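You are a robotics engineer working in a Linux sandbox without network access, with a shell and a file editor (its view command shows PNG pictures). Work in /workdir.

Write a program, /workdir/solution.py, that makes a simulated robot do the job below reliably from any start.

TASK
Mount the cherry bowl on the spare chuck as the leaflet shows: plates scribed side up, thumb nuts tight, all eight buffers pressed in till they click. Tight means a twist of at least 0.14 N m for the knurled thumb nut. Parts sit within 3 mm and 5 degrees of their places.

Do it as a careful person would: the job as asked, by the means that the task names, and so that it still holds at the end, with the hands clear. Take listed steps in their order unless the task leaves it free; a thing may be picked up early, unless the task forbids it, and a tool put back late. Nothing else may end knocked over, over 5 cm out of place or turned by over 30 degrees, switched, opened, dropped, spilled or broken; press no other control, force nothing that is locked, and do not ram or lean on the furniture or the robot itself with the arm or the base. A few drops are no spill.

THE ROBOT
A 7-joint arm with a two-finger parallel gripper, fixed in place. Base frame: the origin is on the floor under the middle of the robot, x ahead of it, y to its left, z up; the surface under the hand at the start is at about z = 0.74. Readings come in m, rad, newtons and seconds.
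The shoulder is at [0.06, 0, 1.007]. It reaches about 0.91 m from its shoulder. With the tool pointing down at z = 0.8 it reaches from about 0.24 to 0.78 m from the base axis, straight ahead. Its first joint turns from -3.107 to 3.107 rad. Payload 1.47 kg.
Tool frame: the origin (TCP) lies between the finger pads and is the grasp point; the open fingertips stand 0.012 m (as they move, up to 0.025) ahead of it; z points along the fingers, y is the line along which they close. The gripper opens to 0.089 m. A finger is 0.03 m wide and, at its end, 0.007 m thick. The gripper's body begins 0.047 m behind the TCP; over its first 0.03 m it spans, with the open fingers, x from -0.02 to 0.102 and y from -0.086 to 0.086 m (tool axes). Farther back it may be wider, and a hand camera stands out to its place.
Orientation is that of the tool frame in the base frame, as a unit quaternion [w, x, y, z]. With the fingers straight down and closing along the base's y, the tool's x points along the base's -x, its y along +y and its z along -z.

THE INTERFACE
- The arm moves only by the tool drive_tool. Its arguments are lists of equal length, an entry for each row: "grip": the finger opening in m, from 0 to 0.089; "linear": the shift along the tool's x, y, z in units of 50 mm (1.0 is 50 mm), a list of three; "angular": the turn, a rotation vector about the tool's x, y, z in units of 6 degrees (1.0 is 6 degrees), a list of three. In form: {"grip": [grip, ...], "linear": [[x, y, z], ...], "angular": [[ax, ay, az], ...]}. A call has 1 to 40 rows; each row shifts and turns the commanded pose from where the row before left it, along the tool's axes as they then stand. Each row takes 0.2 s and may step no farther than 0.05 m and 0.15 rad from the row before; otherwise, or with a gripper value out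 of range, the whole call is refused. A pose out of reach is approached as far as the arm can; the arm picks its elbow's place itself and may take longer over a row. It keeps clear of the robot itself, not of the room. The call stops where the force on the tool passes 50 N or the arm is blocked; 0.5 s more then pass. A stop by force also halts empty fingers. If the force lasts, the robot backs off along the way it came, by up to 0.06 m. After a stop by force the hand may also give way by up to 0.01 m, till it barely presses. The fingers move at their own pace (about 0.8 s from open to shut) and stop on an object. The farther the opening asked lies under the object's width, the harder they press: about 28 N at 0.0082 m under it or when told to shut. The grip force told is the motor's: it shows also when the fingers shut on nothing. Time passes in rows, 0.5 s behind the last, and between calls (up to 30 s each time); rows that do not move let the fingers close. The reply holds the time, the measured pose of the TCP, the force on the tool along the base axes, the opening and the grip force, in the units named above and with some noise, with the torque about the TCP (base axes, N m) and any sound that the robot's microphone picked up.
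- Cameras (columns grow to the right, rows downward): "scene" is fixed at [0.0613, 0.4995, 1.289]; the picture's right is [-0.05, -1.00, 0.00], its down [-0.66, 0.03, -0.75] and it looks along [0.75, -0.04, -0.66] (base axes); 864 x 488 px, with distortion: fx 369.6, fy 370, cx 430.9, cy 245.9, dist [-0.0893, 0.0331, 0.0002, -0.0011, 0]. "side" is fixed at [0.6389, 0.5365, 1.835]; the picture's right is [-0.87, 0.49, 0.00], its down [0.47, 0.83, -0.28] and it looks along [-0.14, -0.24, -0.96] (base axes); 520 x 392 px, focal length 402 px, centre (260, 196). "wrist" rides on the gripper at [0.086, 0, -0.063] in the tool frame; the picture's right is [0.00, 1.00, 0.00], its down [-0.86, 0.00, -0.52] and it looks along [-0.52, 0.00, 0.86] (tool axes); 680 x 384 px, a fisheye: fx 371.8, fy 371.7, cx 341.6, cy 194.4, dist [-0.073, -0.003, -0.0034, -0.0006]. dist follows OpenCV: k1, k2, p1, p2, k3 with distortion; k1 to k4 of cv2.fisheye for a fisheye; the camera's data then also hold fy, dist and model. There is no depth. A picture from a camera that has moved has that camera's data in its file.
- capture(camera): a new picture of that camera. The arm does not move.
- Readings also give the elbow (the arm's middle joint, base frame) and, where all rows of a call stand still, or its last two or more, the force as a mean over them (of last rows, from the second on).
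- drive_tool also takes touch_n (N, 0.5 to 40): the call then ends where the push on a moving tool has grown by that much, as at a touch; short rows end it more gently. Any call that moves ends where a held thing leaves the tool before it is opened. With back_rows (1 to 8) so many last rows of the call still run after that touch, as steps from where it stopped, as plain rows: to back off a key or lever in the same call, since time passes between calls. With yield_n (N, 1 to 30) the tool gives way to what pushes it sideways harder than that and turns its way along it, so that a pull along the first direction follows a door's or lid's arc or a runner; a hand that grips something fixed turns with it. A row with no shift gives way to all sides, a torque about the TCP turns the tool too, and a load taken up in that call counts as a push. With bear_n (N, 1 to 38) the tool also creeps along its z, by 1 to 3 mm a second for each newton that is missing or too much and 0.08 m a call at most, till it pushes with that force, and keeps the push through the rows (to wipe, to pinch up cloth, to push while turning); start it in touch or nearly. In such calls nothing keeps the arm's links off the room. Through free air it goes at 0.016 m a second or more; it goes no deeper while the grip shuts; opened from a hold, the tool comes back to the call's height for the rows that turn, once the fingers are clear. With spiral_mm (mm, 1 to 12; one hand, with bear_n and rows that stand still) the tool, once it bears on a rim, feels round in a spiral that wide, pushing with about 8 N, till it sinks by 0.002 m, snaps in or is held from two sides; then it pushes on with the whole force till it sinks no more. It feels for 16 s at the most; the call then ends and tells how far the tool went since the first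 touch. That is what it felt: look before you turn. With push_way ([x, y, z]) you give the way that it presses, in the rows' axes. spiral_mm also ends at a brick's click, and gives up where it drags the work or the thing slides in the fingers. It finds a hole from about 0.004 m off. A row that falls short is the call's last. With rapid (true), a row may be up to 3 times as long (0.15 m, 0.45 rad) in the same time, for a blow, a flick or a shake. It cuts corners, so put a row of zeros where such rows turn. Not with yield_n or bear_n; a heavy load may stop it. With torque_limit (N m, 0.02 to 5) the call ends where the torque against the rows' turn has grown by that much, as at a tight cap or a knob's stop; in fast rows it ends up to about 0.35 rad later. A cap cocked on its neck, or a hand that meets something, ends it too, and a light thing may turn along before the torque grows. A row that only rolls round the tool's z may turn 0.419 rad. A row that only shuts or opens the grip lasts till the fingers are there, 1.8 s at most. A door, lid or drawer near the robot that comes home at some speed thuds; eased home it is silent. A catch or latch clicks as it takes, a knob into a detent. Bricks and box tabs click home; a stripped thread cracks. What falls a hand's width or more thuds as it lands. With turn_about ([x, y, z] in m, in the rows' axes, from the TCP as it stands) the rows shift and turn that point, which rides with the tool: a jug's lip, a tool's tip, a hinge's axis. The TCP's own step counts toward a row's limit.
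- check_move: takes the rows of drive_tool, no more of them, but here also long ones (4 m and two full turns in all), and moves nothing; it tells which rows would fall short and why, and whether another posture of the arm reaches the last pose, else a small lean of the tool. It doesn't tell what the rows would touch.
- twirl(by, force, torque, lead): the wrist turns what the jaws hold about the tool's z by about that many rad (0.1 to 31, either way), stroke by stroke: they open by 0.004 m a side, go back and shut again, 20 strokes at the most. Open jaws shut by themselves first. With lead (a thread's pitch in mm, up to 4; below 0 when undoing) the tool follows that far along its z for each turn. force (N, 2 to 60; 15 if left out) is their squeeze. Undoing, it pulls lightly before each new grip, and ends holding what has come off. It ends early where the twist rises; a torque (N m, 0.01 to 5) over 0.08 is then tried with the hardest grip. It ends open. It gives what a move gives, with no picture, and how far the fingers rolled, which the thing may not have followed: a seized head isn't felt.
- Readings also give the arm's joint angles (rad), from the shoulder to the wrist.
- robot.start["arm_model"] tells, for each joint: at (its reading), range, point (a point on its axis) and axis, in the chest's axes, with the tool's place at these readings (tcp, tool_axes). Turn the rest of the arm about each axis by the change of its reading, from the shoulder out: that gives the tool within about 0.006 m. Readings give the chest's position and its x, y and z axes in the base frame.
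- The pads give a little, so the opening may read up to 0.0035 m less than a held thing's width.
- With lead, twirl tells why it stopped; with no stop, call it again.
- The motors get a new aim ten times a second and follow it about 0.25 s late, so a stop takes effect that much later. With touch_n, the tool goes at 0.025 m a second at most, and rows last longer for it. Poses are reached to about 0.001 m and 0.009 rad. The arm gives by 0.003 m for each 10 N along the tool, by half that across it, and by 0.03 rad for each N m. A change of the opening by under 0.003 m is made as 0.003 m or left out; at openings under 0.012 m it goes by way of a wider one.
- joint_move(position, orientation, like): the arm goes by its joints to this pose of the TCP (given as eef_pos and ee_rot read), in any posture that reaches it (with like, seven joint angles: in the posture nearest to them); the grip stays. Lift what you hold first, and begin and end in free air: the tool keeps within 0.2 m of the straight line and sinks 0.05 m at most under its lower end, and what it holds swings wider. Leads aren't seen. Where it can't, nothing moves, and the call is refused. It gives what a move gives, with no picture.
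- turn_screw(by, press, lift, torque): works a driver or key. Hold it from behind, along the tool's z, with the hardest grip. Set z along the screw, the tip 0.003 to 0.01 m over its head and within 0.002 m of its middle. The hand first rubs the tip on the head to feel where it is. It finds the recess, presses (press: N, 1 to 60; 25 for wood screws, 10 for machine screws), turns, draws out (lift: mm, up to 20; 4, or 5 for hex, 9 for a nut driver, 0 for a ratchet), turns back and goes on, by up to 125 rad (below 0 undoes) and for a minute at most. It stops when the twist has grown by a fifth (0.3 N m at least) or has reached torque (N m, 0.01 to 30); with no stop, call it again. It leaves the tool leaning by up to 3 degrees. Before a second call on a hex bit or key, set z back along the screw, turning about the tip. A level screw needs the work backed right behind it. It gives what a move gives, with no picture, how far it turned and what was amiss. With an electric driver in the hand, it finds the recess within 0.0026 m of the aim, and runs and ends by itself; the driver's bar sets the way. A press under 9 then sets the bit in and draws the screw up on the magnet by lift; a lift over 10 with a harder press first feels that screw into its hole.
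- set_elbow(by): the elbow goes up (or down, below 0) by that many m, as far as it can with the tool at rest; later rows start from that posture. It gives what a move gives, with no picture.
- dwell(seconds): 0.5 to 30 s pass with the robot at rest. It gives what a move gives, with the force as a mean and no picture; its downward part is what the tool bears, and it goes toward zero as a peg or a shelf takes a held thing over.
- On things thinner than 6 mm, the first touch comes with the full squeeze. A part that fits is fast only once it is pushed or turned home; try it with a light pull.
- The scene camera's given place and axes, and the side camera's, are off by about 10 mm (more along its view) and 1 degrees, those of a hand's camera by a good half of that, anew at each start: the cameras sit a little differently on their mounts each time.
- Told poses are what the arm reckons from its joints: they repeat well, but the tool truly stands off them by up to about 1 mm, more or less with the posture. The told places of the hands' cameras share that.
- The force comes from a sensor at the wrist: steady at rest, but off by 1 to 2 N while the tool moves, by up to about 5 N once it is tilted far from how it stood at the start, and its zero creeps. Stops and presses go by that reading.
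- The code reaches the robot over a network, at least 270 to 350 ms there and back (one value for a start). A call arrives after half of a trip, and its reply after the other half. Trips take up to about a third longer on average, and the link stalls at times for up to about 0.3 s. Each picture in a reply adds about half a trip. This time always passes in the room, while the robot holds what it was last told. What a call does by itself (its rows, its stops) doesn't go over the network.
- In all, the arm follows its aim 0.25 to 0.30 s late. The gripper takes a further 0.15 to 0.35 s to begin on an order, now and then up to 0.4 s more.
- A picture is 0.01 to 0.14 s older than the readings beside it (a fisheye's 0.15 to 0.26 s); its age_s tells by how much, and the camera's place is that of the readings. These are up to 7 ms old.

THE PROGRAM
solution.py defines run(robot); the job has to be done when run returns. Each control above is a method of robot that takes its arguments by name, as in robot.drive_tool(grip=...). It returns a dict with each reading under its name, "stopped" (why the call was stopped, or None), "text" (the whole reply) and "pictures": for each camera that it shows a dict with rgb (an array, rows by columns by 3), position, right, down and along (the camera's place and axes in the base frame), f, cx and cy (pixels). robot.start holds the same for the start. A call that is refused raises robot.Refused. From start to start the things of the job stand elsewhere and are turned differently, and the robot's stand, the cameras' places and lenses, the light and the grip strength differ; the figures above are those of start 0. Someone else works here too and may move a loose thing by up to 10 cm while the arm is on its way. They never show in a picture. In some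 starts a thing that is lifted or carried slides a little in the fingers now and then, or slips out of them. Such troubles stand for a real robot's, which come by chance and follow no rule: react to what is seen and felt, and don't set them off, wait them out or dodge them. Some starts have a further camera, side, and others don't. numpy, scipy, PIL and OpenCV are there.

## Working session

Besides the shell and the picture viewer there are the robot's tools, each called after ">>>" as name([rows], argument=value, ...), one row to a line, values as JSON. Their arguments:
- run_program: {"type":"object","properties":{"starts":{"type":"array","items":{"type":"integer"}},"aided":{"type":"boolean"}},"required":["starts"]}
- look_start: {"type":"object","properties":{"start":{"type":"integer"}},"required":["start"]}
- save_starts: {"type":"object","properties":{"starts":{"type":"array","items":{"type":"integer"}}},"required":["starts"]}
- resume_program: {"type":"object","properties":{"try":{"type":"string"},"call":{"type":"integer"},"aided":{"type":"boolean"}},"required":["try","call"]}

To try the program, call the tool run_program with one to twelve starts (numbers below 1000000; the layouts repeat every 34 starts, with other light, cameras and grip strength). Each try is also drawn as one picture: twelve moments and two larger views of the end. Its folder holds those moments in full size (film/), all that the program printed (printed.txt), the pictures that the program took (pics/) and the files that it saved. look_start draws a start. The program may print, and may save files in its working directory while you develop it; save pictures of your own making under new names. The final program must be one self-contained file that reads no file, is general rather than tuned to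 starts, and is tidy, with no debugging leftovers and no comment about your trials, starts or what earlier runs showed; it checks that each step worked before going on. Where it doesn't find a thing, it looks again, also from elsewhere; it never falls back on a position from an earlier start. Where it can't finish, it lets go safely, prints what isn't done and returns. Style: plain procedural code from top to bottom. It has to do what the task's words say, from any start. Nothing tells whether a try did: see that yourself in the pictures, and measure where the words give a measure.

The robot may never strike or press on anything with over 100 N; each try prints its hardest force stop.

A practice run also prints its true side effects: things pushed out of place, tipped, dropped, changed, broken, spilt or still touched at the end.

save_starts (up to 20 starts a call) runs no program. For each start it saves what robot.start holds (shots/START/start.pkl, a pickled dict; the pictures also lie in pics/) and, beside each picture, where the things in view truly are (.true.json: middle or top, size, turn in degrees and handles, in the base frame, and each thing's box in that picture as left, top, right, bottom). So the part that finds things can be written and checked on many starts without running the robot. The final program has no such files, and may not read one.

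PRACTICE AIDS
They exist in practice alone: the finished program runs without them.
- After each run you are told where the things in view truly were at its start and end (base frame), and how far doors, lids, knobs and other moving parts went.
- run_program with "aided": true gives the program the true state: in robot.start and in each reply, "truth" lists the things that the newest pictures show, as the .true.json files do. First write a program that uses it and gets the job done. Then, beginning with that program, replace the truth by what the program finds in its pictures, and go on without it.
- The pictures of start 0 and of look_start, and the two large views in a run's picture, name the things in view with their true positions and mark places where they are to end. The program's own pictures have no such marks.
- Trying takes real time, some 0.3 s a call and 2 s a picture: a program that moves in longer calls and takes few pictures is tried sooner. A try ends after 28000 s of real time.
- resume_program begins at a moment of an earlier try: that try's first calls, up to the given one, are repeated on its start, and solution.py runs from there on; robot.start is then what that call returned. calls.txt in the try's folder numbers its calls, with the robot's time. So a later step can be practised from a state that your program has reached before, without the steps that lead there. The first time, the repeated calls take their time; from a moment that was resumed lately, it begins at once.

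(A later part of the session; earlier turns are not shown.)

>>> run_program(starts=[54,55,56,57,58,59,60,61,62,65,50])

```text
start 54: the program ran to its end; ended at 2741 s after 743 calls; force stops 1, the hardest at 50 N; side effects: none; picture: runs/029_start54/film.png
truly, at the start (base frame, m): quarter plate middle [0.224, 0.332, 0.746], turned -132.0 degrees; quarter plate middle [0.302, 0.472, 0.746], turned -28.0 degrees; quarter plate middle [0.144, 0.483, 0.746], turned 164.0 degrees; quarter plate middle [0.106, 0.63, 0.746], turned -65.0 degrees; padded support plug middle [0.319, 0.17, 0.775], turned 68.0 degrees; upturned cherry bowl middle [0.504, 0.19, 0.769], turned -109.0 degrees; knurled thumb nut middle [-0.018, 0.703, 0.747], turned -163.0 degrees; knurled thumb nut middle [0.022, 0.495, 0.747], turned 17.0 degrees; knurled thumb nut middle [0.224, 0.696, 0.747], turned 144.0 degrees; knurled thumb nut middle [0.269, 0.758, 0.747], turned 174.0 degrees; rubber buffer middle [0.372, 0.231, 0.749], turned 25.0 degrees; rubber buffer middle [0.525, 0.044, 0.749], turned 47.0 degrees; rubber buffer middle [0.588, 0.047, 0.749], turned 121.0 degrees; rubber buffer middle [0.314, 0.332, 0.749], turned -36.0 degrees; rubber buffer middle [0.739, 0.313, 0.749], turned -157.0 degrees; rubber buffer middle [0.325, 0.248, 0.749], turned 21.0 degrees
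truly, at the end (base frame, m): quarter plate middle [0.347, 0.364, 0.812], turned -135.0 degrees; quarter plate middle [0.42, 0.439, 0.812], turned 45.0 degrees; quarter plate middle [0.347, 0.438, 0.812], turned 136.0 degrees; quarter plate middle [0.42, 0.365, 0.812], turned -45.0 degrees; padded support plug middle [0.383, 0.401, 0.819], turned 84.0 degrees; upturned cherry bowl middle [0.502, 0.266, 0.769], turned -177.0 degrees; knurled thumb nut middle [0.412, 0.43, 0.825], turned 146.0 degrees; knurled thumb nut middle [0.355, 0.373, 0.825], turned -18.0 degrees; knurled thumb nut middle [0.355, 0.43, 0.825], turned 124.0 degrees; knurled thumb nut middle [0.412, 0.373, 0.825], turned 90.0 degrees; rubber buffer middle [0.315, 0.429, 0.824], turned 178.0 degrees; rubber buffer middle [0.452, 0.373, 0.824], turned -28.0 degrees; rubber buffer middle [0.355, 0.333, 0.824], turned -107.0 degrees; rubber buffer middle [0.412, 0.47, 0.824], turned 145.0 degrees; rubber buffer middle [0.452, 0.43, 0.824], turned -10.0 degrees; rubber buffer middle [0.316, 0.373, 0.824], turned -152.0 degrees
Stopped: not all bowls could be seated.
Not done: bowl, 1 of 1.

start 55: the program ran to its end; ended at 1953 s after 490 calls; force stops 0; side effects: none; picture: runs/029_start55/film.png
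truly, at the start (base frame, m): quarter plate middle [0.324, 0.222, 0.746], turned -151.0 degrees; quarter plate middle [0.5, 0.207, 0.746], turned 89.0 degrees; quarter plate middle [0.282, 0.396, 0.746], turned -1.0 degrees; quarter plate middle [0.438, 0.409, 0.746], turned 125.0 degrees; padded support plug middle [0.301, 0.111, 0.775], turned 98.0 degrees; upturned cherry bowl middle [0.504, -0.336, 0.769], turned 140.0 degrees; knurled thumb nut middle [0.307, 0.549, 0.747], turned -131.0 degrees; knurled thumb nut middle [0.578, 0.298, 0.747], turned 91.0 degrees; knurled thumb nut middle [0.598, 0.02, 0.747], turned 173.0 degrees; knurled thumb nut middle [0.504, 0.314, 0.747], turned 3.0 degrees; rubber buffer middle [0.297, -0.013, 0.749], turned -71.0 degrees; rubber buffer middle [0.583, 0.116, 0.749], turned 58.0 degrees; rubber buffer middle [0.441, -0.056, 0.749], turned 79.0 degrees; rubber buffer middle [0.363, -0.096, 0.749], turned 26.0 degrees; rubber buffer middle [0.356, 0.005, 0.749], turned -86.0 degrees; rubber buffer middle [0.594, -0.112, 0.749], turned 154.0 degrees
truly, at the end (base frame, m): quarter plate middle [0.403, 0.063, 0.812], turned 180.0 degrees; quarter plate middle [0.455, 0.115, 0.812], turned 90.0 degrees; quarter plate middle [0.455, 0.011, 0.812], turned -90.0 degrees; quarter plate middle [0.508, 0.062, 0.812], turned 0.0 degrees; padded support plug middle [0.454, 0.063, 0.819], turned 83.0 degrees; upturned cherry bowl middle [0.454, 0.062, 0.847], turned -174.0 degrees; knurled thumb nut middle [0.455, 0.023, 0.825], turned 174.0 degrees; knurled thumb nut middle [0.415, 0.063, 0.825], turned 56.0 degrees; knurled thumb nut middle [0.495, 0.063, 0.825], turned -175.0 degrees; knurled thumb nut middle [0.455, 0.103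, 0.825], turned -33.0 degrees; rubber buffer middle [0.427, -0.005, 0.824], turned -105.0 degrees; rubber buffer middle [0.524, 0.091, 0.824], turned 31.0 degrees; rubber buffer middle [0.387, 0.034, 0.824], turned -64.0 degrees; rubber buffer middle [0.483, -0.005, 0.824], turned -50.0 degrees; rubber buffer middle [0.427, 0.131, 0.824], turned 92.0 degrees; rubber buffer middle [0.524, 0.034, 0.824], turned -44.0 degrees
The bowl is mounted.

start 56: the program ran to its end; ended at 2114 s after 528 calls; force stops 0; side effects: none; picture: runs/029_start56/film.png
truly, at the start (base frame, m): quarter plate middle [0.279, 0.247, 0.746], turned 0.0 degrees; quarter plate middle [-0.004, 0.718, 0.746], turned 59.0 degrees; quarter plate middle [0.111, 0.537, 0.746], turned -61.0 degrees; quarter plate middle [0.233, 0.626, 0.746], turned 120.0 degrees; padded support plug middle [0.224, 0.432, 0.775], turned -139.0 degrees; upturned cherry bowl middle [0.529, 0.145, 0.769], turned -44.0 degrees; knurled thumb nut middle [-0.017, 0.523, 0.747], turned 49.0 degrees; knurled thumb nut middle [0.34, 0.595, 0.747], turned 36.0 degrees; knurled thumb nut middle [0.067, 0.638, 0.747], turned 128.0 degrees; knurled thumb nut middle [0.142, 0.741, 0.747], turned -56.0 degrees; rubber buffer middle [0.183, 0.336, 0.749], turned 50.0 degrees; rubber buffer middle [0.754, 0.285, 0.749], turned 167.0 degrees; rubber buffer middle [0.546, 0.451, 0.749], turned -54.0 degrees; rubber buffer middle [0.372, 0.312, 0.749], turned 107.0 degrees; rubber buffer middle [0.439, 0.4, 0.749], turned 172.0 degrees; rubber buffer middle [0.394, 0.549, 0.749], turned -116.0 degrees
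truly, at the end (base frame, m): quarter plate middle [0.311, 0.4, 0.812], turned -135.0 degrees; quarter plate middle [0.385, 0.4, 0.812], turned -44.0 degrees; quarter plate middle [0.312, 0.474, 0.812], turned 135.0 degrees; quarter plate middle [0.385, 0.473, 0.812], turned 45.0 degrees; padded support plug middle [0.348, 0.436, 0.819], turned -159.0 degrees; upturned cherry bowl middle [0.347, 0.436, 0.847], turned 1.0 degrees; knurled thumb nut middle [0.377, 0.465, 0.825], turned -3.0 degrees; knurled thumb nut middle [0.32, 0.465, 0.825], turned 16.0 degrees; knurled thumb nut middle [0.32, 0.408, 0.825], turned 80.0 degrees; knurled thumb nut middle [0.377, 0.408, 0.825], turned -128.0 degrees; rubber buffer middle [0.32, 0.369, 0.824], turned -99.0 degrees; rubber buffer middle [0.32, 0.505, 0.824], turned 121.0 degrees; rubber buffer middle [0.416, 0.409, 0.824], turned -15.0 degrees; rubber buffer middle [0.376, 0.505, 0.824], turned -153.0 degrees; rubber buffer middle [0.416, 0.465, 0.824], turned 12.0 degrees; rubber buffer middle [0.28, 0.465, 0.824], turned 160.0 degrees
The bowl is mounted.

start 57: the program ran to its end; ended at 1897 s after 473 calls; force stops 0; side effects: none; picture: runs/029_start57/film.png
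truly, at the start (base frame, m): quarter plate middle [0.331, 0.076, 0.746], turned -164.0 degrees; quarter plate middle [0.559, 0.06, 0.746], turned 159.0 degrees; quarter plate middle [0.374, 0.251, 0.746], turned -149.0 degrees; quarter plate middle [0.603, 0.275, 0.746], turned -86.0 degrees; padded support plug middle [0.698, -0.301, 0.775], turned -124.0 degrees; upturned cherry bowl middle [0.289, -0.187, 0.769], turned 102.0 degrees; knurled thumb nut middle [0.403, 0.354, 0.747], turned 93.0 degrees; knurled thumb nut middle [0.573, 0.343, 0.747], turned -18.0 degrees; knurled thumb nut middle [0.572, 0.451, 0.747], turned -18.0 degrees; knurled thumb nut middle [0.522, 0.38, 0.747], turned 17.0 degrees; rubber buffer middle [0.373, -0.061, 0.749], turned 179.0 degrees; rubber buffer middle [0.509, -0.136, 0.749], turned -55.0 degrees; rubber buffer middle [0.397, -0.34, 0.749], turned 41.0 degrees; rubber buffer middle [0.336, -0.41, 0.749], turned -152.0 degrees; rubber buffer middle [0.59, -0.068, 0.749], turned -97.0 degrees; rubber buffer middle [0.472, 0.116, 0.749], turned -64.0 degrees
truly, at the end (base frame, m): quarter plate middle [0.455, 0.015, 0.812], turned 90.0 degrees; quarter plate middle [0.402, -0.038, 0.812], turned -180.0 degrees; quarter plate middle [0.507, -0.037, 0.812], turned 0.0 degrees; quarter plate middle [0.455, -0.09, 0.812], turned -90.0 degrees; padded support plug middle [0.454, -0.037, 0.819], turned -109.0 degrees; upturned cherry bowl middle [0.454, -0.038, 0.847], turned 145.0 degrees; knurled thumb nut middle [0.455, 0.003, 0.825], turned 40.0 degrees; knurled thumb nut middle [0.495, -0.037, 0.825], turned -75.0 degrees; knurled thumb nut middle [0.455, -0.077, 0.825], turned -84.0 degrees; knurled thumb nut middle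 [0.415, -0.037, 0.825], turned -49.0 degrees; rubber buffer middle [0.484, 0.031, 0.824], turned -131.0 degrees; rubber buffer middle [0.524, -0.009, 0.824], turned 3.0 degrees; rubber buffer middle [0.483, -0.106, 0.824], turned -75.0 degrees; rubber buffer middle [0.427, 0.031, 0.824], turned 125.0 degrees; rubber buffer middle [0.523, -0.065, 0.824], turned -32.0 degrees; rubber buffer middle [0.386, -0.066, 0.824], turned -125.0 degrees
The bowl is mounted.

start 58: the program ran to its end; ended at 2062 s after 516 calls; force stops 0; side effects: none; picture: runs/029_start58/film.png
truly, at the start (base frame, m): quarter plate middle [0.355, -0.24, 0.746], turned 28.0 degrees; quarter plate middle [0.434, 0.073, 0.746], turned -23.0 degrees; quarter plate middle [0.27, 0.02, 0.746], turned -49.0 degrees; quarter plate middle [0.464, 0.273, 0.746], turned 162.0 degrees; padded support plug middle [0.338, -0.138, 0.775], turned -176.0 degrees; upturned cherry bowl middle [0.33, -0.487, 0.769], turned -87.0 degrees; knurled thumb nut middle [0.572, 0.002, 0.747], turned 78.0 degrees; knurled thumb nut middle [0.331, -0.07, 0.747], turned 89.0 degrees; knurled thumb nut middle [0.285, 0.122, 0.747], turned -51.0 degrees; knurled thumb nut middle [0.245, 0.213, 0.747], turned -112.0 degrees; rubber buffer middle [0.431, -0.423, 0.749], turned 86.0 degrees; rubber buffer middle [0.385, -0.05, 0.749], turned -116.0 degrees; rubber buffer middle [0.406, -0.363, 0.749], turned 19.0 degrees; rubber buffer middle [0.259, -0.297, 0.749], turned -167.0 degrees; rubber buffer middle [0.58, -0.148, 0.749], turned 94.0 degrees; rubber buffer middle [0.473, -0.417, 0.749], turned -109.0 degrees
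truly, at the end (base frame, m): quarter plate middle [0.403, -0.137, 0.812], turned -179.0 degrees; quarter plate middle [0.508, -0.137, 0.812], turned 0.0 degrees; quarter plate middle [0.455, -0.19, 0.812], turned -90.0 degrees; quarter plate middle [0.455, -0.085, 0.812], turned 91.0 degrees; padded support plug middle [0.455, -0.137, 0.819], turned 156.0 degrees; upturned cherry bowl middle [0.454, -0.137, 0.847], turned -41.0 degrees; knurled thumb nut middle [0.495, -0.137, 0.825], turned 42.0 degrees; knurled thumb nut middle [0.415, -0.137, 0.825], turned 85.0 degrees; knurled thumb nut middle [0.455, -0.177, 0.825], turned -103.0 degrees; knurled thumb nut middle [0.455, -0.097, 0.825], turned -179.0 degrees; rubber buffer middle [0.484, -0.206, 0.824], turned -58.0 degrees; rubber buffer middle [0.427, -0.069, 0.824], turned 115.0 degrees; rubber buffer middle [0.427, -0.206, 0.824], turned -107.0 degrees; rubber buffer middle [0.387, -0.165, 0.824], turned -150.0 degrees; rubber buffer middle [0.524, -0.109, 0.824], turned 25.0 degrees; rubber buffer middle [0.386, -0.109, 0.824], turned -132.0 degrees
The bowl is mounted.

start 59: the program ran to its end; ended at 2097 s after 538 calls; force stops 0; side effects: none; picture: runs/029_start59/film.png
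truly, at the start (base frame, m): quarter plate middle [0.401, 0.17, 0.746], turned -114.0 degrees; quarter plate middle [0.449, 0.492, 0.746], turned -74.0 degrees; quarter plate middle [0.232, 0.529, 0.746], turned 166.0 degrees; quarter plate middle [0.265, 0.287, 0.746], turned -132.0 degrees; padded support plug middle [0.727, 0.249, 0.775], turned -3.0 degrees; upturned cherry bowl middle [0.592, -0.02, 0.769], turned -58.0 degrees; knurled thumb nut middle [0.095, 0.466, 0.747], turned -140.0 degrees; knurled thumb nut middle [0.17, 0.625, 0.747], turned 119.0 degrees; knurled thumb nut middle [0.131, 0.576, 0.747], turned -86.0 degrees; knurled thumb nut middle [0.324, 0.622, 0.747], turned 74.0 degrees; rubber buffer middle [0.657, 0.148, 0.749], turned 98.0 degrees; rubber buffer middle [0.355, 0.391, 0.749], turned -54.0 degrees; rubber buffer middle [0.574, 0.192, 0.749], turned 176.0 degrees; rubber buffer middle [0.47, 0.233, 0.749], turned 126.0 degrees; rubber buffer middle [0.572, 0.406, 0.749], turned 178.0 degrees; rubber buffer middle [0.562, 0.269, 0.749], turned 109.0 degrees
truly, at the end (base frame, m): quarter plate middle [0.418, 0.294, 0.812], turned -135.0 degrees; quarter plate middle [0.417, 0.368, 0.812], turned 135.0 degrees; quarter plate middle [0.491, 0.367, 0.812], turned 46.0 degrees; quarter plate middle [0.492, 0.294, 0.812], turned -46.0 degrees; padded support plug middle [0.727, 0.249, 0.775], turned -3.0 degrees; upturned cherry bowl middle [0.592, -0.02, 0.769], turned -58.0 degrees; knurled thumb nut middle [0.426, 0.302, 0.825], turned 149.0 degrees; knurled thumb nut middle [0.483, 0.302, 0.825], turned 68.0 degrees; knurled thumb nut middle [0.483, 0.359, 0.825], turned -136.0 degrees; knurled thumb nut middle [0.426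, 0.359, 0.825], turned 39.0 degrees; rubber buffer middle [0.386, 0.302, 0.824], turned -176.0 degrees; rubber buffer middle [0.482, 0.399, 0.824], turned 117.0 degrees; rubber buffer middle [0.386, 0.359, 0.824], turned 139.0 degrees; rubber buffer middle [0.483, 0.262, 0.824], turned 82.0 degrees; rubber buffer middle [0.426, 0.4, 0.824], turned 93.0 degrees; rubber buffer middle [0.523, 0.359, 0.824], turned -19.0 degrees
Stopped: a plug was not found.
Not done: plug, 1 of 1.
Not done: bowl, 1 of 1.

start 60: the program ran to its end; ended at 2120 s after 560 calls; force stops 0; side effects: none; picture: runs/029_start60/film.png
truly, at the start (base frame, m): quarter plate middle [0.335, 0.247, 0.746], turned 163.0 degrees; quarter plate middle [0.434, 0.114, 0.746], turned -167.0 degrees; quarter plate middle [0.081, 0.609, 0.746], turned -82.0 degrees; quarter plate middle [0.358, 0.532, 0.746], turned -62.0 degrees; padded support plug middle [0.586, 0.092, 0.775], turned 78.0 degrees; upturned cherry bowl middle [0.571, -0.077, 0.769], turned 152.0 degrees; knurled thumb nut middle [0.22, 0.439, 0.747], turned 131.0 degrees; knurled thumb nut middle [0.253, 0.373, 0.747], turned 126.0 degrees; knurled thumb nut middle [0.319, 0.423, 0.747], turned 162.0 degrees; knurled thumb nut middle [0.398, 0.345, 0.747], turned 62.0 degrees; rubber buffer middle [0.525, 0.417, 0.749], turned -108.0 degrees; rubber buffer middle [0.588, 0.178, 0.749], turned 120.0 degrees; rubber buffer middle [0.755, 0.22, 0.749], turned -70.0 degrees; rubber buffer middle [0.841, 0.27, 0.749], turned 95.0 degrees; rubber buffer middle [0.811, 0.228, 0.749], turned 157.0 degrees; rubber buffer middle [0.662, 0.054, 0.749], turned 59.0 degrees
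truly, at the end (base frame, m): quarter plate middle [0.453, 0.259, 0.812], turned -135.0 degrees; quarter plate middle [0.453, 0.332, 0.812], turned 135.0 degrees; quarter plate middle [0.527, 0.258, 0.812], turned -45.0 degrees; quarter plate middle [0.527, 0.332, 0.812], turned 45.0 degrees; padded support plug middle [0.489, 0.295, 0.819], turned 108.0 degrees; upturned cherry bowl middle [0.488, 0.295, 0.847], turned -163.0 degrees; knurled thumb nut middle [0.518, 0.267, 0.825], turned 80.0 degrees; knurled thumb nut middle [0.518, 0.323, 0.825], turned 89.0 degrees; knurled thumb nut middle [0.461, 0.267, 0.825], turned 131.0 degrees; knurled thumb nut middle [0.461, 0.323, 0.825], turned 24.0 degrees; rubber buffer middle [0.518, 0.363, 0.824], turned 169.0 degrees; rubber buffer middle [0.518, 0.227, 0.824], turned -50.0 degrees; rubber buffer middle [0.422, 0.323, 0.824], turned 175.0 degrees; rubber buffer middle [0.558, 0.323, 0.824], turned -61.0 degrees; rubber buffer middle [0.421, 0.267, 0.824], turned -176.0 degrees; rubber buffer middle [0.462, 0.364, 0.824], turned 115.0 degrees
The bowl is mounted.

start 61: the program ran to its end; ended at 1837 s after 560 calls; force stops 1, the hardest at 62 N; side effects: none; picture: runs/029_start61/film.png
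truly, at the start (base frame, m): quarter plate middle [0.448, 0.129, 0.746], turned 0.0 degrees; quarter plate middle [0.421, 0.434, 0.746], turned 135.0 degrees; quarter plate middle [0.522, 0.269, 0.746], turned 16.0 degrees; quarter plate middle [0.685, 0.374, 0.746], turned 102.0 degrees; padded support plug middle [0.429, -0.148, 0.775], turned -6.0 degrees; upturned cherry bowl middle [0.437, -0.345, 0.769], turned -40.0 degrees; knurled thumb nut middle [0.494, 0.033, 0.747], turned 50.0 degrees; knurled thumb nut middle [0.639, 0.448, 0.747], turned 17.0 degrees; knurled thumb nut middle [0.617, 0.179, 0.747], turned 56.0 degrees; knurled thumb nut middle [0.759, 0.214, 0.747], turned 90.0 degrees; rubber buffer middle [0.426, -0.086, 0.749], turned 64.0 degrees; rubber buffer middle [0.534, -0.147, 0.749], turned -128.0 degrees; rubber buffer middle [0.356, -0.146, 0.749], turned -85.0 degrees; rubber buffer middle [0.493, -0.199, 0.749], turned 71.0 degrees; rubber buffer middle [0.633, 0.07, 0.749], turned 58.0 degrees; rubber buffer middle [0.611, -0.389, 0.749], turned 41.0 degrees
truly, at the end (base frame, m): quarter plate middle [0.555, 0.015, 0.812], turned 89.0 degrees; quarter plate middle [0.503, -0.037, 0.812], turned -180.0 degrees; quarter plate middle [0.607, -0.037, 0.812], turned 0.0 degrees; quarter plate middle [0.502, 0.239, 0.746], turned -149.0 degrees; padded support plug middle [0.429, -0.148, 0.775], turned -6.0 degrees; upturned cherry bowl middle [0.437, -0.345, 0.769], turned -40.0 degrees; knurled thumb nut middle [0.564, 0.12, 0.747], turned 61.0 degrees; knurled thumb nut middle [0.639, 0.448, 0.747], turned 17.0 degrees; knurled thumb nut middle [0.617, 0.179, 0.747], turned 56.0 degrees; knurled thumb nut middle [0.759,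 0.214, 0.747], turned 90.0 degrees; rubber buffer middle [0.426, -0.086, 0.749], turned 64.0 degrees; rubber buffer middle [0.44, -0.242, 0.749], turned -90.0 degrees; rubber buffer middle [0.356, -0.146, 0.749], turned -85.0 degrees; rubber buffer middle [0.493, -0.199, 0.749], turned 71.0 degrees; rubber buffer middle [0.633, 0.07, 0.749], turned 58.0 degrees; rubber buffer middle [0.611, -0.389, 0.749], turned 41.0 degrees
Stopped: a plate was not found.
Not done: plate, 2 of 4.
Not done: nut, 4 of 4.
Not done: buffer, 8 of 8.
Not done: plug, 1 of 1.
Not done: bowl, 1 of 1.

start 62: the program ran to its end; ended at 2010 s after 505 calls; force stops 0; side effects: none; picture: runs/029_start62/film.png
truly, at the start (base frame, m): quarter plate middle [0.368, -0.227, 0.746], turned -33.0 degrees; quarter plate middle [0.532, -0.43, 0.746], turned 51.0 degrees; quarter plate middle [0.485, -0.161, 0.746], turned -141.0 degrees; quarter plate middle [0.688, -0.203, 0.746], turned -164.0 degrees; padded support plug middle [0.276, -0.382, 0.775], turned -101.0 degrees; upturned cherry bowl middle [0.047, -0.511, 0.769], turned 59.0 degrees; knurled thumb nut middle [0.566, -0.102, 0.747], turned -67.0 degrees; knurled thumb nut middle [0.689, -0.379, 0.747], turned -38.0 degrees; knurled thumb nut middle [0.409, -0.329, 0.747], turned 95.0 degrees; knurled thumb nut middle [0.622, -0.397, 0.747], turned -88.0 degrees; rubber buffer middle [0.196, -0.606, 0.749], turned 173.0 degrees; rubber buffer middle [0.085, -0.743, 0.749], turned 4.0 degrees; rubber buffer middle [0.197, -0.441, 0.749], turned -114.0 degrees; rubber buffer middle [0.418, -0.552, 0.749], turned -38.0 degrees; rubber buffer middle [0.072, -0.65, 0.749], turned 69.0 degrees; rubber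 buffer middle [0.257, -0.336, 0.749], turned -135.0 degrees
truly, at the end (base frame, m): quarter plate middle [0.403, -0.456, 0.812], turned -45.0 degrees; quarter plate middle [0.403, -0.382, 0.812], turned 45.0 degrees; quarter plate middle [0.329, -0.382, 0.812], turned 135.0 degrees; quarter plate middle [0.329, -0.456, 0.812], turned -135.0 degrees; padded support plug middle [0.366, -0.418, 0.819], turned -131.0 degrees; upturned cherry bowl middle [0.365, -0.418, 0.847], turned 104.0 degrees; knurled thumb nut middle [0.338, -0.391, 0.825], turned -118.0 degrees; knurled thumb nut middle [0.338, -0.447, 0.825], turned -88.0 degrees; knurled thumb nut middle [0.394, -0.447, 0.825], turned 78.0 degrees; knurled thumb nut middle [0.394, -0.391, 0.825], turned -125.0 degrees; rubber buffer middle [0.435, -0.391, 0.824], turned 31.0 degrees; rubber buffer middle [0.434, -0.447, 0.824], turned -139.0 degrees; rubber buffer middle [0.338, -0.487, 0.824], turned -119.0 degrees; rubber buffer middle [0.337, -0.351, 0.824], turned 95.0 degrees; rubber buffer middle [0.395, -0.35, 0.824], turned 85.0 degrees; rubber buffer middle [0.298, -0.391, 0.824], turned 167.0 degrees
The bowl is mounted.

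start 65: the program ran to its end; ended at 2044 s after 529 calls; force stops 0; side effects: none; picture: runs/029_start65/film.png
truly, at the start (base frame, m): quarter plate middle [0.273, 0.127, 0.746], turned 18.0 degrees; quarter plate middle [0.562, 0.118, 0.746], turned 90.0 degrees; quarter plate middle [0.475, 0.463, 0.746], turned 105.0 degrees; quarter plate middle [0.408, 0.306, 0.746], turned -169.0 degrees; padded support plug middle [0.307, -0.023, 0.775], turned -19.0 degrees; upturned cherry bowl middle [0.424, -0.295, 0.769], turned 86.0 degrees; knurled thumb nut middle [0.486, 0.318, 0.747], turned -112.0 degrees; knurled thumb nut middle [0.44, 0.127, 0.747], turned -35.0 degrees; knurled thumb nut middle [0.401, 0.064, 0.747], turned 137.0 degrees; knurled thumb nut middle [0.512, 0.244, 0.747], turned 74.0 degrees; rubber buffer middle [0.406, -0.033, 0.749], turned -107.0 degrees; rubber buffer middle [0.302, -0.196, 0.749], turned 166.0 degrees; rubber buffer middle [0.46, -0.078, 0.749], turned -105.0 degrees; rubber buffer middle [0.412, -0.136, 0.749], turned -4.0 degrees; rubber buffer middle [0.631, 0.008, 0.749], turned 179.0 degrees; rubber buffer middle [0.439, -0.182, 0.749], turned -125.0 degrees
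truly, at the end (base frame, m): quarter plate middle [0.505, -0.04, 0.812], turned -90.0 degrees; quarter plate middle [0.505, 0.065, 0.812], turned 90.0 degrees; quarter plate middle [0.557, 0.013, 0.812], turned 0.0 degrees; quarter plate middle [0.453, 0.012, 0.812], turned 180.0 degrees; padded support plug middle [0.504, 0.013, 0.819], turned -18.0 degrees; upturned cherry bowl middle [0.504, 0.013, 0.847], turned 131.0 degrees; knurled thumb nut middle [0.505, -0.027, 0.825], turned -162.0 degrees; knurled thumb nut middle [0.505, 0.052, 0.825], turned -62.0 degrees; knurled thumb nut middle [0.465, 0.012, 0.825], turned 91.0 degrees; knurled thumb nut middle [0.545, 0.012, 0.825], turned 39.0 degrees; rubber buffer middle [0.477, 0.081, 0.824], turned 105.0 degrees; rubber buffer middle [0.437, 0.04, 0.824], turned 160.0 degrees; rubber buffer middle [0.477, -0.056, 0.824], turned -95.0 degrees; rubber buffer middle [0.574, -0.015, 0.824], turned -20.0 degrees; rubber buffer middle [0.534, 0.081, 0.824], turned 87.0 degrees; rubber buffer middle [0.437, -0.016, 0.824], turned -164.0 degrees
The bowl is mounted.

start 50: the program ran to its end; ended at 1864 s after 477 calls; force stops 0; side effects: none; picture: runs/029_start50/film.png
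truly, at the start (base frame, m): quarter plate middle [0.298, 0.235, 0.746], turned 36.0 degrees; quarter plate middle [0.428, 0.419, 0.746], turned -120.0 degrees; quarter plate middle [0.177, 0.385, 0.746], turned 132.0 degrees; quarter plate middle [0.386, 0.698, 0.746], turned 5.0 degrees; padded support plug middle [0.396, 0.179, 0.775], turned -129.0 degrees; upturned cherry bowl middle [0.65, 0.005, 0.769], turned 143.0 degrees; knurled thumb nut middle [0.112, 0.464, 0.747], turned 61.0 degrees; knurled thumb nut middle [0.419, 0.552, 0.747], turned 42.0 degrees; knurled thumb nut middle [0.315, 0.5, 0.747], turned -110.0 degrees; knurled thumb nut middle [0.096, 0.408, 0.747], turned 135.0 degrees; rubber buffer middle [0.506, 0.137, 0.749], turned 92.0 degrees; rubber buffer middle [0.861, 0.114, 0.749], turned -5.0 degrees; rubber buffer middle [0.565, 0.099, 0.749], turned 169.0 degrees; rubber buffer middle [0.549, 0.411, 0.749], turned 28.0 degrees; rubber buffer middle [0.38, 0.122, 0.749], turned 134.0 degrees; rubber buffer middle [0.775, 0.269, 0.749], turned -142.0 degrees
truly, at the end (base frame, m): quarter plate middle [0.527, 0.332, 0.812], turned 45.0 degrees; quarter plate middle [0.453, 0.258, 0.812], turned -135.0 degrees; quarter plate middle [0.453, 0.333, 0.812], turned 135.0 degrees; quarter plate middle [0.527, 0.258, 0.812], turned -45.0 degrees; padded support plug middle [0.489, 0.295, 0.819], turned -129.0 degrees; upturned cherry bowl middle [0.489, 0.295, 0.847], turned 172.0 degrees; knurled thumb nut middle [0.518, 0.267, 0.825], turned -5.0 degrees; knurled thumb nut middle [0.461, 0.323, 0.825], turned 22.0 degrees; knurled thumb nut middle [0.518, 0.323, 0.825], turned -147.0 degrees; knurled thumb nut middle [0.461, 0.267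, 0.825], turned 114.0 degrees; rubber buffer middle [0.518, 0.227, 0.824], turned -65.0 degrees; rubber buffer middle [0.518, 0.363, 0.824], turned 116.0 degrees; rubber buffer middle [0.422, 0.267, 0.824], turned -154.0 degrees; rubber buffer middle [0.461, 0.364, 0.824], turned 95.0 degrees; rubber buffer middle [0.462, 0.227, 0.824], turned -92.0 degrees; rubber buffer middle [0.558, 0.267, 0.824], turned -30.0 degrees
The bowl is mounted.
```

```bash
cd /workdir; N=14 ./S 029; cat tmp/h1.txt | cut -c1-260; pgrep -af h1.py
```

```text
029_start50 1862 #477 {'direct': 18, 'aside': 7, 'spiral': 0} The bowl is mounted.
      #215 v54 unwind
029_start54 2739 #743 {'direct': 18, 'aside': 28, 'spiral': 2} Not done: bowl, 1 of 1.
      #53 v19 ['stopped in row 22: the force on the tool passed its limit at 50 N (the readings are from
      #53 v19 the arm did not get to its goal (stopped in row 22: the force on the tool passed its limit
      #63 v21 the plate slipped out of the fingers
      #126 v37 grip plate [-0.9, 0.4, 4.7, -0.6, 1.0, -1.9, 0.7]
      #392 v88 unwind
      #511 v109 the bowl slipped out of the fingers
      #530 v118 drag bowl [-0.0184, -0.0154, 0.0] [0.0, -0.0, -1.0]
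      #532 v118 the fingertips did not find the bowl
      #541 v122 drag bowl [-0.0184, -0.0154, 0.0] [0.0, -0.0, -1.0]
      #543 v122 the fingertips did not find the bowl
      #552 v126 drag bowl [-0.0184, -0.0154, 0.0] [0.0, -0.0, -1.0]
      #554 v126 the fingertips did not find the bowl
      #565 v130 drag bowl [-0.0184, -0.0154, 0.0] [0.0, -0.0, -1.0]
      #567 v130 the fingertips did not find the bowl
      ... 29 more
029_start55 1950 #490 {'direct': 18, 'aside': 7, 'spiral': 1} The bowl is mounted.
      #451 v94 unwind
029_start56 2111 #528 {'direct': 18, 'aside': 10, 'spiral': 2} The bowl is mounted.
      #55 v21 the buffer is not where it was
029_start57 1895 #473 {'direct': 18, 'aside': 5, 'spiral': 3} The bowl is mounted.
029_start58 2060 #516 {'direct': 18, 'aside': 9, 'spiral': 1} The bowl is mounted.
      #64 v22 the buffer is not where it was
029_start59 2092 #538 {'direct': 16, 'aside': 10, 'spiral': 0} Not done: bowl, 1 of 1.
      <run_path>.Failed: a plug was not found
      #538 v125 ['out of reach, approached as far as the arm can: row 2 (row 2: the arm is stretched; shor
029_start60 2118 #560 {'direct': 18, 'aside': 12, 'spiral': 1} The bowl is mounted.
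      #42 v18 the fingers did not shut on the nut
      #458 v103 the fingers did not shut on the buffer
029_start61 1835 #560 {'direct': 8, 'aside': 5, 'spiral': 10} Not done: bowl, 1 of 1.
      #218 v67 grip plate [0.4, -0.2, 3.8, 0.9, 1.2, 0.2, 0.7]
      #220 v67 the plate slipped out of the fingers
      #221 v67 ['stopped in row 3: the force on the tool passed its limit at 62 N (the readings are from 
      #448 v145 the plate would not go in
      #475 v149 the plate would not go in
      #496 v153 grip plate [-0.0, 0.0, -2.5, 1.0, 0.8, -0.0, 0.5]
      #501 v153 the plate would not go in
      #527 v157 the plate would not go in
      #554 v161 the plate would not go in
      <run_path>.Failed: a plate was not found
029_start62 2007 #505 {'direct': 19, 'aside': 7, 'spiral': 0} The bowl is mounted.
      #101 v29 grip plate [-0.7, 0.3, 2.2, -0.8, 0.9, 4.7, 0.7]
      #113 v32 the fingers met something on their way to the plate
      #157 v44 unwind
      #274 v66 unwind
      #379 v84 unwind
029_start65 2042 #529 {'direct': 19, 'aside': 10, 'spiral': 1} The bowl is mounted.
      #190 v48 the fingers did not shut on the nut
(0, 2) ok picks 29 122s | 
(1, 2) ok picks 30 269s | 
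(2, 2) ok picks 28 154s | SETBACK there was no clear way for the arm
(3, 2) FAILED not all plates could be seated plate b[-0.19  0.05] r0.37 lean90 picks 7 74s | NOTE drag plate [0.046 0.039 0.   ] | NOTE drag plate [-0.03  -0.052  0.   ] | NOTE drag plate [-0.03  -0.052  0.   ] | NOTE drag plate [0.03  0.052 0.   ] | NOTE drag
(4, 2) ok picks 26 82s | 
(5, 2) ok picks 23 64s | 
(6, 2) ok picks 29 103s | 
(7, 2) ok picks 26 79s | 
(8, 2) FAILED not all plates could be seated plate b[-0.16  0.24] r0.50 lean90 picks 10 55s | NOTE drag plate [-0.01  -0.059  0.   ] | NOTE drag plate [0.01  0.059 0.   ] | NOTE drag plate [-0.01  -0.059  0.   ] | NOTE drag plate [0.01  0.059 0.   ] | NOTE dra
(9, 2) ok picks 27 93s | 
(10, 2) ok picks 23 72s | 
(11, 2) ok picks 23 70s | SETBACK there was no clear way for the arm
(12, 2) ok picks 26 86s | SETBACK there was no clear way for the arm | SETBACK there was no clear way for the arm | SETBACK there was no clear way for the arm | SETBACK there was no clear way for the arm
(13, 2) ok picks 28 89s | 
(14, 2) ok picks 28 105s | 
(15, 2) ok picks 29 250s | 
(16, 2) FAILED not all plates could be seated plate b[-0.16  0.21] r0.36 lean90 picks 6 77s | NOTE drag plate [0.03  0.052 0.   ] | NOTE drag plate [-0.01  -0.059  0.   ] | NOTE drag plate [-0.01  -0.059  0.   ] | NOTE drag plate [-0.01  -0.059  0.   ] | NOTE 
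(17, 2) FAILED not all plates could be seated plate b[-0.21  0.36] r0.52 lean90 picks 8 62s | NOTE drag plate [ 0.01  -0.059  0.   ] | NOTE drag plate [0.01  0.059 0.   ] | NOTE drag plate [-0.01  -0.059  0.   ] | NOTE drag plate [-0.01   0.059  0.   ] | NOTE 
(18, 2) FAILED not all plates could be seated plate b[-0.11  0.23] r0.54 lean90 picks 9 75s | NOTE drag plate [0.03  0.052 0.   ] | NOTE drag plate [-0.046  0.039  0.   ] | NOTE drag plate [-0.046  0.039  0.   ] | NOTE drag plate [ 0.046 -0.039  0.   ] | NOTE 
(19, 2) FAILED not all buffers could be seated buffer b[ 0.25 -0.19] r0.70 lean90 picks 24 129s | NO WAY None | NO WAY None | NO WAY None | NO WAY None | NO WAY None | NO WAY None | NO WAY None
(20, 2) ok picks 24 84s | 
(21, 2) ok picks 26 93s | 
(22, 2) ok picks 32 104s | 
(23, 2) ok picks 23 68s | 
(24, 2) FAILED not all plates could be seated plate b[0.02 0.5 ] r0.55 lean90 picks 7 42s | NOTE drag plate [0.01  0.059 0.   ] | NOTE drag plate [-0.06  0.    0.  ] | NOTE drag plate [0.03  0.052 0.   ] | NOTE drag plate [-0.056 -0.021  0.   ] | NOTE drag pla
(25, 2) ok picks 31 77s | 
(26, 2) ok picks 29 77s | 
(27, 2) ok picks 30 82s | 
(28, 2) FAILED not all plates could be seated plate b[-0.05  0.25] r0.49 lean90 picks 6 48s | NOTE drag plate [ 0.01  -0.059  0.   ] | NOTE drag plate [-0.046  0.039  0.   ] | NOTE drag plate [-0.046  0.039  0.   ] | NOTE drag plate [ 0.056 -0.021  0.   ] | NO
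(30, 2) ok picks 29 83s | NOTE drag plate [-0.056 -0.021  0.   ]
(31, 2) FAILED not all plates could be seated plate b[-0.12  0.24] r0.39 lean90 picks 7 47s | NOTE drag plate [ 0.03  -0.052  0.   ] | NOTE drag plate [ 0.046 -0.039  0.   ] | NOTE drag plate [0.06 0.   0.  ] | NOTE drag plate [-0.056 -0.021  0.   ] | NOTE dra
(32, 2) FAILED not all plates could be seated plate b[-0.26  0.41] r0.47 lean90 picks 5 32s | NOTE drag plate [-0.046  0.039  0.   ] | NOTE drag plate [-0.06  0.    0.  ] | NOTE drag plate [-0.056  0.021  0.   ] | NOTE drag plate [-0.046  0.039  0.   ] | NOTE 
(33, 2) ok picks 29 89s | NOTE drag plate [-0.056 -0.021  0.   ]
(0, 1) FAILED not all nuts could be seated nut b[0.22 0.18] r0.78 lean0 picks 12 48s | NO WAY None | NO WAY None | NO WAY None | NO WAY None | NO WAY None | NO WAY None | NO WAY None
(1, 1) ok picks 24 70s | 
(2, 1) ok picks 25 103s | SETBACK there was no clear way for the arm
(3, 1) ok picks 25 76s | NOTE drag plate [0.056 0.021 0.   ] | NOTE drag plate [-0.03  -0.052  0.   ]
(4, 1) ok picks 26 91s | 
(5, 1) FAILED not all buffers could be seated buffer b[ 0.22 -0.19] r0.72 lean90 picks 22 102s | NO WAY None | NO WAY None | NO WAY None | NO WAY None | NO WAY None | NO WAY None | NO WAY None
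(6, 1) ok picks 26 81s | 
(7, 1) ok picks 25 75s | 
(8, 1) ok picks 29 93s | 
(9, 1) ok picks 27 82s | 
(10, 1) ok picks 25 72s | 
(11, 1) ok picks 24 74s | SETBACK there was no clear way for the arm
(12, 1) ok picks 25 83s | SETBACK there was no clear way for the arm | SETBACK there was no clear way for the arm | SETBACK there was no clear way for the arm | SETBACK there was no clear way for the arm
(13, 1) ok picks 24 68s | 
(14, 1) ok picks 26 82s | 
(15, 1) ok picks 25 85s | 
(16, 1) ok picks 26 96s | 
(17, 1) ok picks 28 102s | 
```

```bash
cd /workdir && pkill -f h1.py; Q=1 W=330 ./LL 029_start54 44 70; echo; Q=1 W=300 ./LL 029_start54 503 533
```

```text
128 #44 drive 2 [0.315, 0.3307, 0.7667] F [-0.1, 0.1, 0.2] gap 0.0307 28.2 q [1.3, 0.2, -0.3, 2.4, 0.2, 0.5, -0.2] 
129 #45 drive 6 {'touch_n': 20} [0.311, 0.3268, 0.7912] F [-0.1, 0.1, -0.2] gap 0.0307 28.4 q [1.3, 0.1, -0.3, 2.5, 0.1, 0.6, -0.1] 
131 #45 route 11 0.701
131 #46 drive 17 [0.2291, 0.42, 0.7842] F [0.1, 0.0, 0.0] gap 0.0307 27.9 q [1.4, 0.3, -0.2, 2.3, 0.1, 0.6, 0.4] 
138 #47 drive 10 {'touch_n': 2} [0.23, 0.4201, 0.7678] F [0.1, 0.2, 0.3] gap 0.0307 28.1 q [1.4, 0.3, -0.2, 2.3, 0.1, 0.5, 0.4] ["stopped in row 8 TOUCH]
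140 #48 drive 1 [0.2286, 0.4205, 0.7678] F [0.1, 0.0, 0.0] gap 0.0455 0.1 q [1.4, 0.3, -0.2, 2.3, 0.1, 0.5, 0.4] 
142 #49 drive 7 [0.229, 0.42, 0.828] F [0.0, 0.2, -0.1] gap 0.0455 0.1 q [1.4, 0.2, -0.2, 2.3, 0.1, 0.7, 0.4] 
144 #49 route 8 0.16
144 #50 drive 19 [0.2635, 0.4857, 0.8431] F [0.0, -0.2, -0.4] gap 0.0884 0.1 q [1.8, 0.4, -0.4, 2.0, -0.5, 0.9, 1.9] 
149 #51 joint 0 {'position': [0.264, 0.486, 0.843], 'orientation': [0.036, 0.957, -0.129, 0.257], 'like': [1.362, 0.382, -0.006, 1.965, -0.663, 0.945, 2.063]} [0.2633, 0.4856, 0.8433] F [-0.1, 0.1, -0.2] gap 0.0884 0.0 q [1.4, 0.4, 0.0, 2.0, -0.7, 0.9, 2.1] 
151 #52 snap 19
151 #52 arcs [0.23119999468326569]
151 #52 PART plate [0.3047, 0.47, 0.746] 0 aside
151 #52 route 10 0.2
151 #53 drive 23 [0.3103, 0.4929, 0.8158] F [0.0, 2.1, 0.6] gap 0.0736 0.1 q [0.9, 0.8, 0.3, 1.4, -0.3, 1.4, -0.0] ['stopped in row 22: the force on the tool passed its limit at 50 N (the readings are from after the stop)]
158 #53 SETBACK the arm did not get to its goal (stopped in row 22: the force on the tool passed its limit at 50 N (the readings are from after the stop)
158 #54 drive 4 [0.3134, 0.502, 0.8541] F [-0.1, 0.3, 0.0] gap 0.0736 0.0 q [0.9, 0.7, 0.3, 1.3, -0.3, 1.5, -0.0] 
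160 #54 route 17 0.34
160 #55 drive 21 [0.2612, 0.4635, 0.843] F [-0.1, -0.1, -0.2] gap 0.0884 0.0 q [1.2, 0.2, 0.1, 2.3, -0.9, 0.6, 1.8] 
166 #56 snap 20
166 #56 arcs [0.2207999974489212]
166 #56 PART plate [0.3049, 0.4697, 0.746] 0 aside
166 #56 route 15 0.3
166 #57 drive 19 [0.3115, 0.4921, 0.8045] F [0.2, 0.2, 0.0] gap 0.0736 0.0 q [0.9, 0.8, 0.3, 1.4, -0.3, 1.3, -0.0] 
173 #58 snap 21
173 #58 hover plate 0.3459 0.8017
173 #59 drive 4 {'touch_n': 4} [0.3078, 0.4791, 0.7663] F [0.1, 0.3, 0.0] gap 0.0736 0.0 q [0.9, 0.8, 0.3, 1.5, -0.3, 1.2, -0.0] 
177 #60 drive 1 [0.3082, 0.4808, 0.7695] F [0.3, 1.5, 4.8] gap 0.0585 27.4 q [0.9, 0.8, 0.3, 1.5, -0.3, 1.3, -0.0] 
179 #61 drive 2 [0.3081, 0.4807, 0.7695] F [1.3, 0.2, 5.2] gap 0.0585 27.7 q [0.9, 0.8, 0.3, 1.5, -0.3, 1.3, -0.0] 
180 #62 drive 8 {'touch_n': 20} [0.2927, 0.4913, 0.7903] F [0.3, 0.2, -1.6] gap 0.0585 27.7 q [0.9, 0.8, 0.3, 1.5, -0.3, 1.3, 0.0] 
183 #62 route 7 0.2842
183 #63 drive 17 [0.2817, 0.5164, 0.7913] F [-0.3, -0.2, 0.2] gap 0.0481 0.7 q [0.9, 0.8, 0.3, 1.4, -0.2, 1.3, 0.3] ['stopped in row 5: the held thing left the tool]
186 #63 SETBACK the plate slipped out of the fingers
186 #64 drive 4 [0.2871, 0.5244, 0.8297] F [0.1, 0.2, 0.1] gap 0.0 18.5 q [0.9, 0.8, 0.3, 1.3, -0.2, 1.4, 0.3] 
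188 #64 route 16 0.32
188 #65 drive 20 [0.2378, 0.4925, 0.9294] F [0.1, -0.1, -0.2] gap 0.0888 0.0 q [1.2, 0.0, 0.2, 2.3, -0.7, 0.6, 1.3] 
193 #66 snap 22
193 #66 route 7 0.14
193 #67 drive 17 [0.3072, 0.4759, 0.8663] F [0.0, 0.4, -0.2] gap 0.0888 0.0 q [1.0, 0.3, 0.1, 1.9, -0.0, 0.9, 2.0] 
200 #68 snap 23
200 #68 route 9 0.18
200 #69 drive 21 [0.2936, 0.5085, 0.8654] F [0.2, 0.1, -0.1] gap 0.0888 0.0 q [0.8, 0.4, 0.4, 1.8, -0.2, 0.9, 0.2] 
206 #70 joint 0 {'position': [0.294, 0.508, 0.865], 'orientation': [0.0, 0.847, 0.532, 0.002], 'like': [1.141, 0.401, -0.0, 1.816, -0.003, 0.921, 0.021]} [0.2934, 0.5086, 0.8659] F [0.2, 0.4, 0.1] gap 0.0888 0.0 q [1.1, 0.4, 0.0, 1.8, -0.0, 0.9, 0.0] 

1957 #503 drive 20 [0.5234, 0.1514, 0.8687] F [0.3, 0.1, -0.3] gap 0.0888 0.1 q [-0.0, 0.3, 0.2, 1.9, 0.5, 1.1, -2.2] 
1964 #504 snap 108
1964 #504 PART bowl [0.5049, 0.1891, 0.79] 0 direct
1964 #504 route 7 0.14
1964 #505 drive 11 [0.5047, 0.189, 0.8522] F [0.6, -0.4, -0.2] gap 0.0581 0.1 q [0.2, 0.2, 0.2, 2.2, -0.1, 0.8, -2.2] 
1968 #506 snap 109
1968 #506 hover bowl 0.341 0.9583
1968 #507 drive 4 {'touch_n': 4} [0.5046, 0.1887, 0.8123] F [0.5, -0.4, 0.0] gap 0.0581 0.0 q [0.2, 0.3, 0.2, 2.2, -0.1, 0.7, -2.2] 
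1972 #508 drive 1 [0.5047, 0.1888, 0.8125] F [0.7, -0.2, 0.0] gap 0.0451 27.2 q [0.2, 0.3, 0.2, 2.2, -0.1, 0.7, -2.2] 
1974 #509 drive 2 [0.5047, 0.1888, 0.8126] F [0.5, -0.3, 0.0] gap 0.0451 27.8 q [0.2, 0.3, 0.2, 2.2, -0.1, 0.7, -2.2] 
1975 #510 drive 6 {'touch_n': 20} [0.5045, 0.1886, 0.8329] F [0.5, -0.1, -0.9] gap 0.0451 27.3 q [0.2, 0.2, 0.2, 2.2, -0.1, 0.7, -2.2] 
1977 #510 route 18 2.8031
1977 #511 drive 24 [0.4147, 0.3695, 0.9392] F [0.6, -0.5, -0.4] gap 0.0344 0.0 q [0.4, 0.2, 0.4, 1.9, -0.1, 1.1, -2.2] ['stopped in row 18: the held thing left the tool]
1984 #511 SETBACK the bowl slipped out of the fingers
1984 #512 drive 4 [0.4146, 0.3691, 0.9792] F [0.4, -0.2, -0.2] gap 0.0 23.1 q [0.4, 0.1, 0.4, 1.8, -0.1, 1.2, -2.2] 
1986 #512 route 17 0.34
1986 #513 drive 37 [0.4619, 0.3314, 0.9251] F [0.3, -0.3, -0.4] gap 0.0888 0.1 q [0.6, 0.2, 0.1, 1.9, -0.0, 1.0, 1.5] 
1995 #514 snap 110
1995 #514 route 5 0.1
1995 #515 drive 13 [0.4947, 0.2401, 0.9056] F [0.3, -0.4, -0.5] gap 0.0888 0.2 q [0.5, 0.2, 0.0, 2.0, 0.0, 1.0, 1.9] 
2000 #516 snap 111
2000 #516 route 9 0.18
2000 #517 drive 21 [0.5158, 0.3098, 0.9059] F [0.3, -0.3, -0.3] gap 0.0888 0.2 q [0.4, 0.3, 0.2, 1.8, -0.1, 1.0, 0.1] 
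2006 #518 snap 112
2006 #518 route 11 0.22
2006 #519 drive 15 [0.4692, 0.2773, 0.9107] F [0.3, -0.6, -0.5] gap 0.0888 0.1 q [0.3, -0.0, 0.2, 2.4, 0.0, 0.4, 0.0] 
2010 #520 snap 113
2010 #520 route 9 0.18
2010 #521 drive 21 [0.4446, 0.2993, 0.9064] F [0.3, 0.0, -0.4] gap 0.0888 0.0 q [0.3, 0.1, 0.3, 2.1, -0.1, 0.9, -1.9] 
2016 #522 snap 114
2016 #522 poses bowl [(0, 0.122), (90, 0.172), (180, 0.255)] 0.537 True
2016 #522 LOCATE bowl 0.5367 None [0.5019, 0.2655, 0.7485] 178.9773
2016 #522 route 17 0.34
2016 #523 drive 37 [0.5126, 0.224, 0.9034] F [0.5, 0.0, -0.3] gap 0.0888 0.0 q [0.5, 0.2, -0.0, 2.0, 0.0, 1.0, 1.9] 
2030 #524 snap 115
2030 #524 route 9 0.18
2030 #525 drive 21 [0.5355, 0.2916, 0.9039] F [0.5, -0.3, -0.1] gap 0.0888 0.2 q [0.4, 0.4, 0.2, 1.8, -0.1, 1.0, 0.1] 
2036 #526 snap 116
2036 #526 route 11 0.22
2036 #527 drive 15 [0.4878, 0.2631, 0.9095] F [0.5, -0.3, -0.4] gap 0.0888 0.1 q [0.4, -0.0, 0.2, 2.4, -0.0, 0.4, 0.0] 
2040 #528 snap 117
2040 #528 route 9 0.18
2040 #529 drive 21 [0.4635, 0.2858, 0.904] F [0.4, -0.1, -0.2] gap 0.0888 0.0 q [0.3, 0.2, 0.3, 2.1, -0.1, 0.9, -1.9] 
2046 #530 snap 118
2046 #530 poses bowl [(0, 0.118), (90, 0.168), (180, 0.253)] 0.543 True
2046 #530 LOCATE bowl 0.543 None [0.5011, 0.2654, 0.7484] 178.6579
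2046 #530 PART bowl [0.5011, 0.2654, 0.7484] None aside
2046 #530 NOTE drag bowl [-0.0184, -0.0154, 0.0] [0.0, -0.0, -1.0]
2046 #530 route 9 0.18
2046 #531 drive 21 [0.5035, 0.2667, 0.8499] F [0.4, -0.5, -0.2] gap 0.0 22.8 q [0.5, 0.3, 0.1, 2.0, -0.0, 0.8, 0.0] 
2059 #532 drive 13 {'touch_n': 2} [0.5038, 0.2693, 0.8177] F [0.5, -0.4, -0.3] gap 0.0 22.4 q [0.5, 0.4, 0.1, 2.0, -0.0, 0.7, 0.0] 
2062 #532 SETBACK the fingertips did not find the bowl
2062 #533 drive 4 [0.5034, 0.269, 0.858] F [0.3, -0.4, -0.3] gap 0.0 22.8 q [0.5, 0.3, 0.1, 2.0, -0.0, 0.8, 0.0] 
2064 #533 route 9 0.18
```

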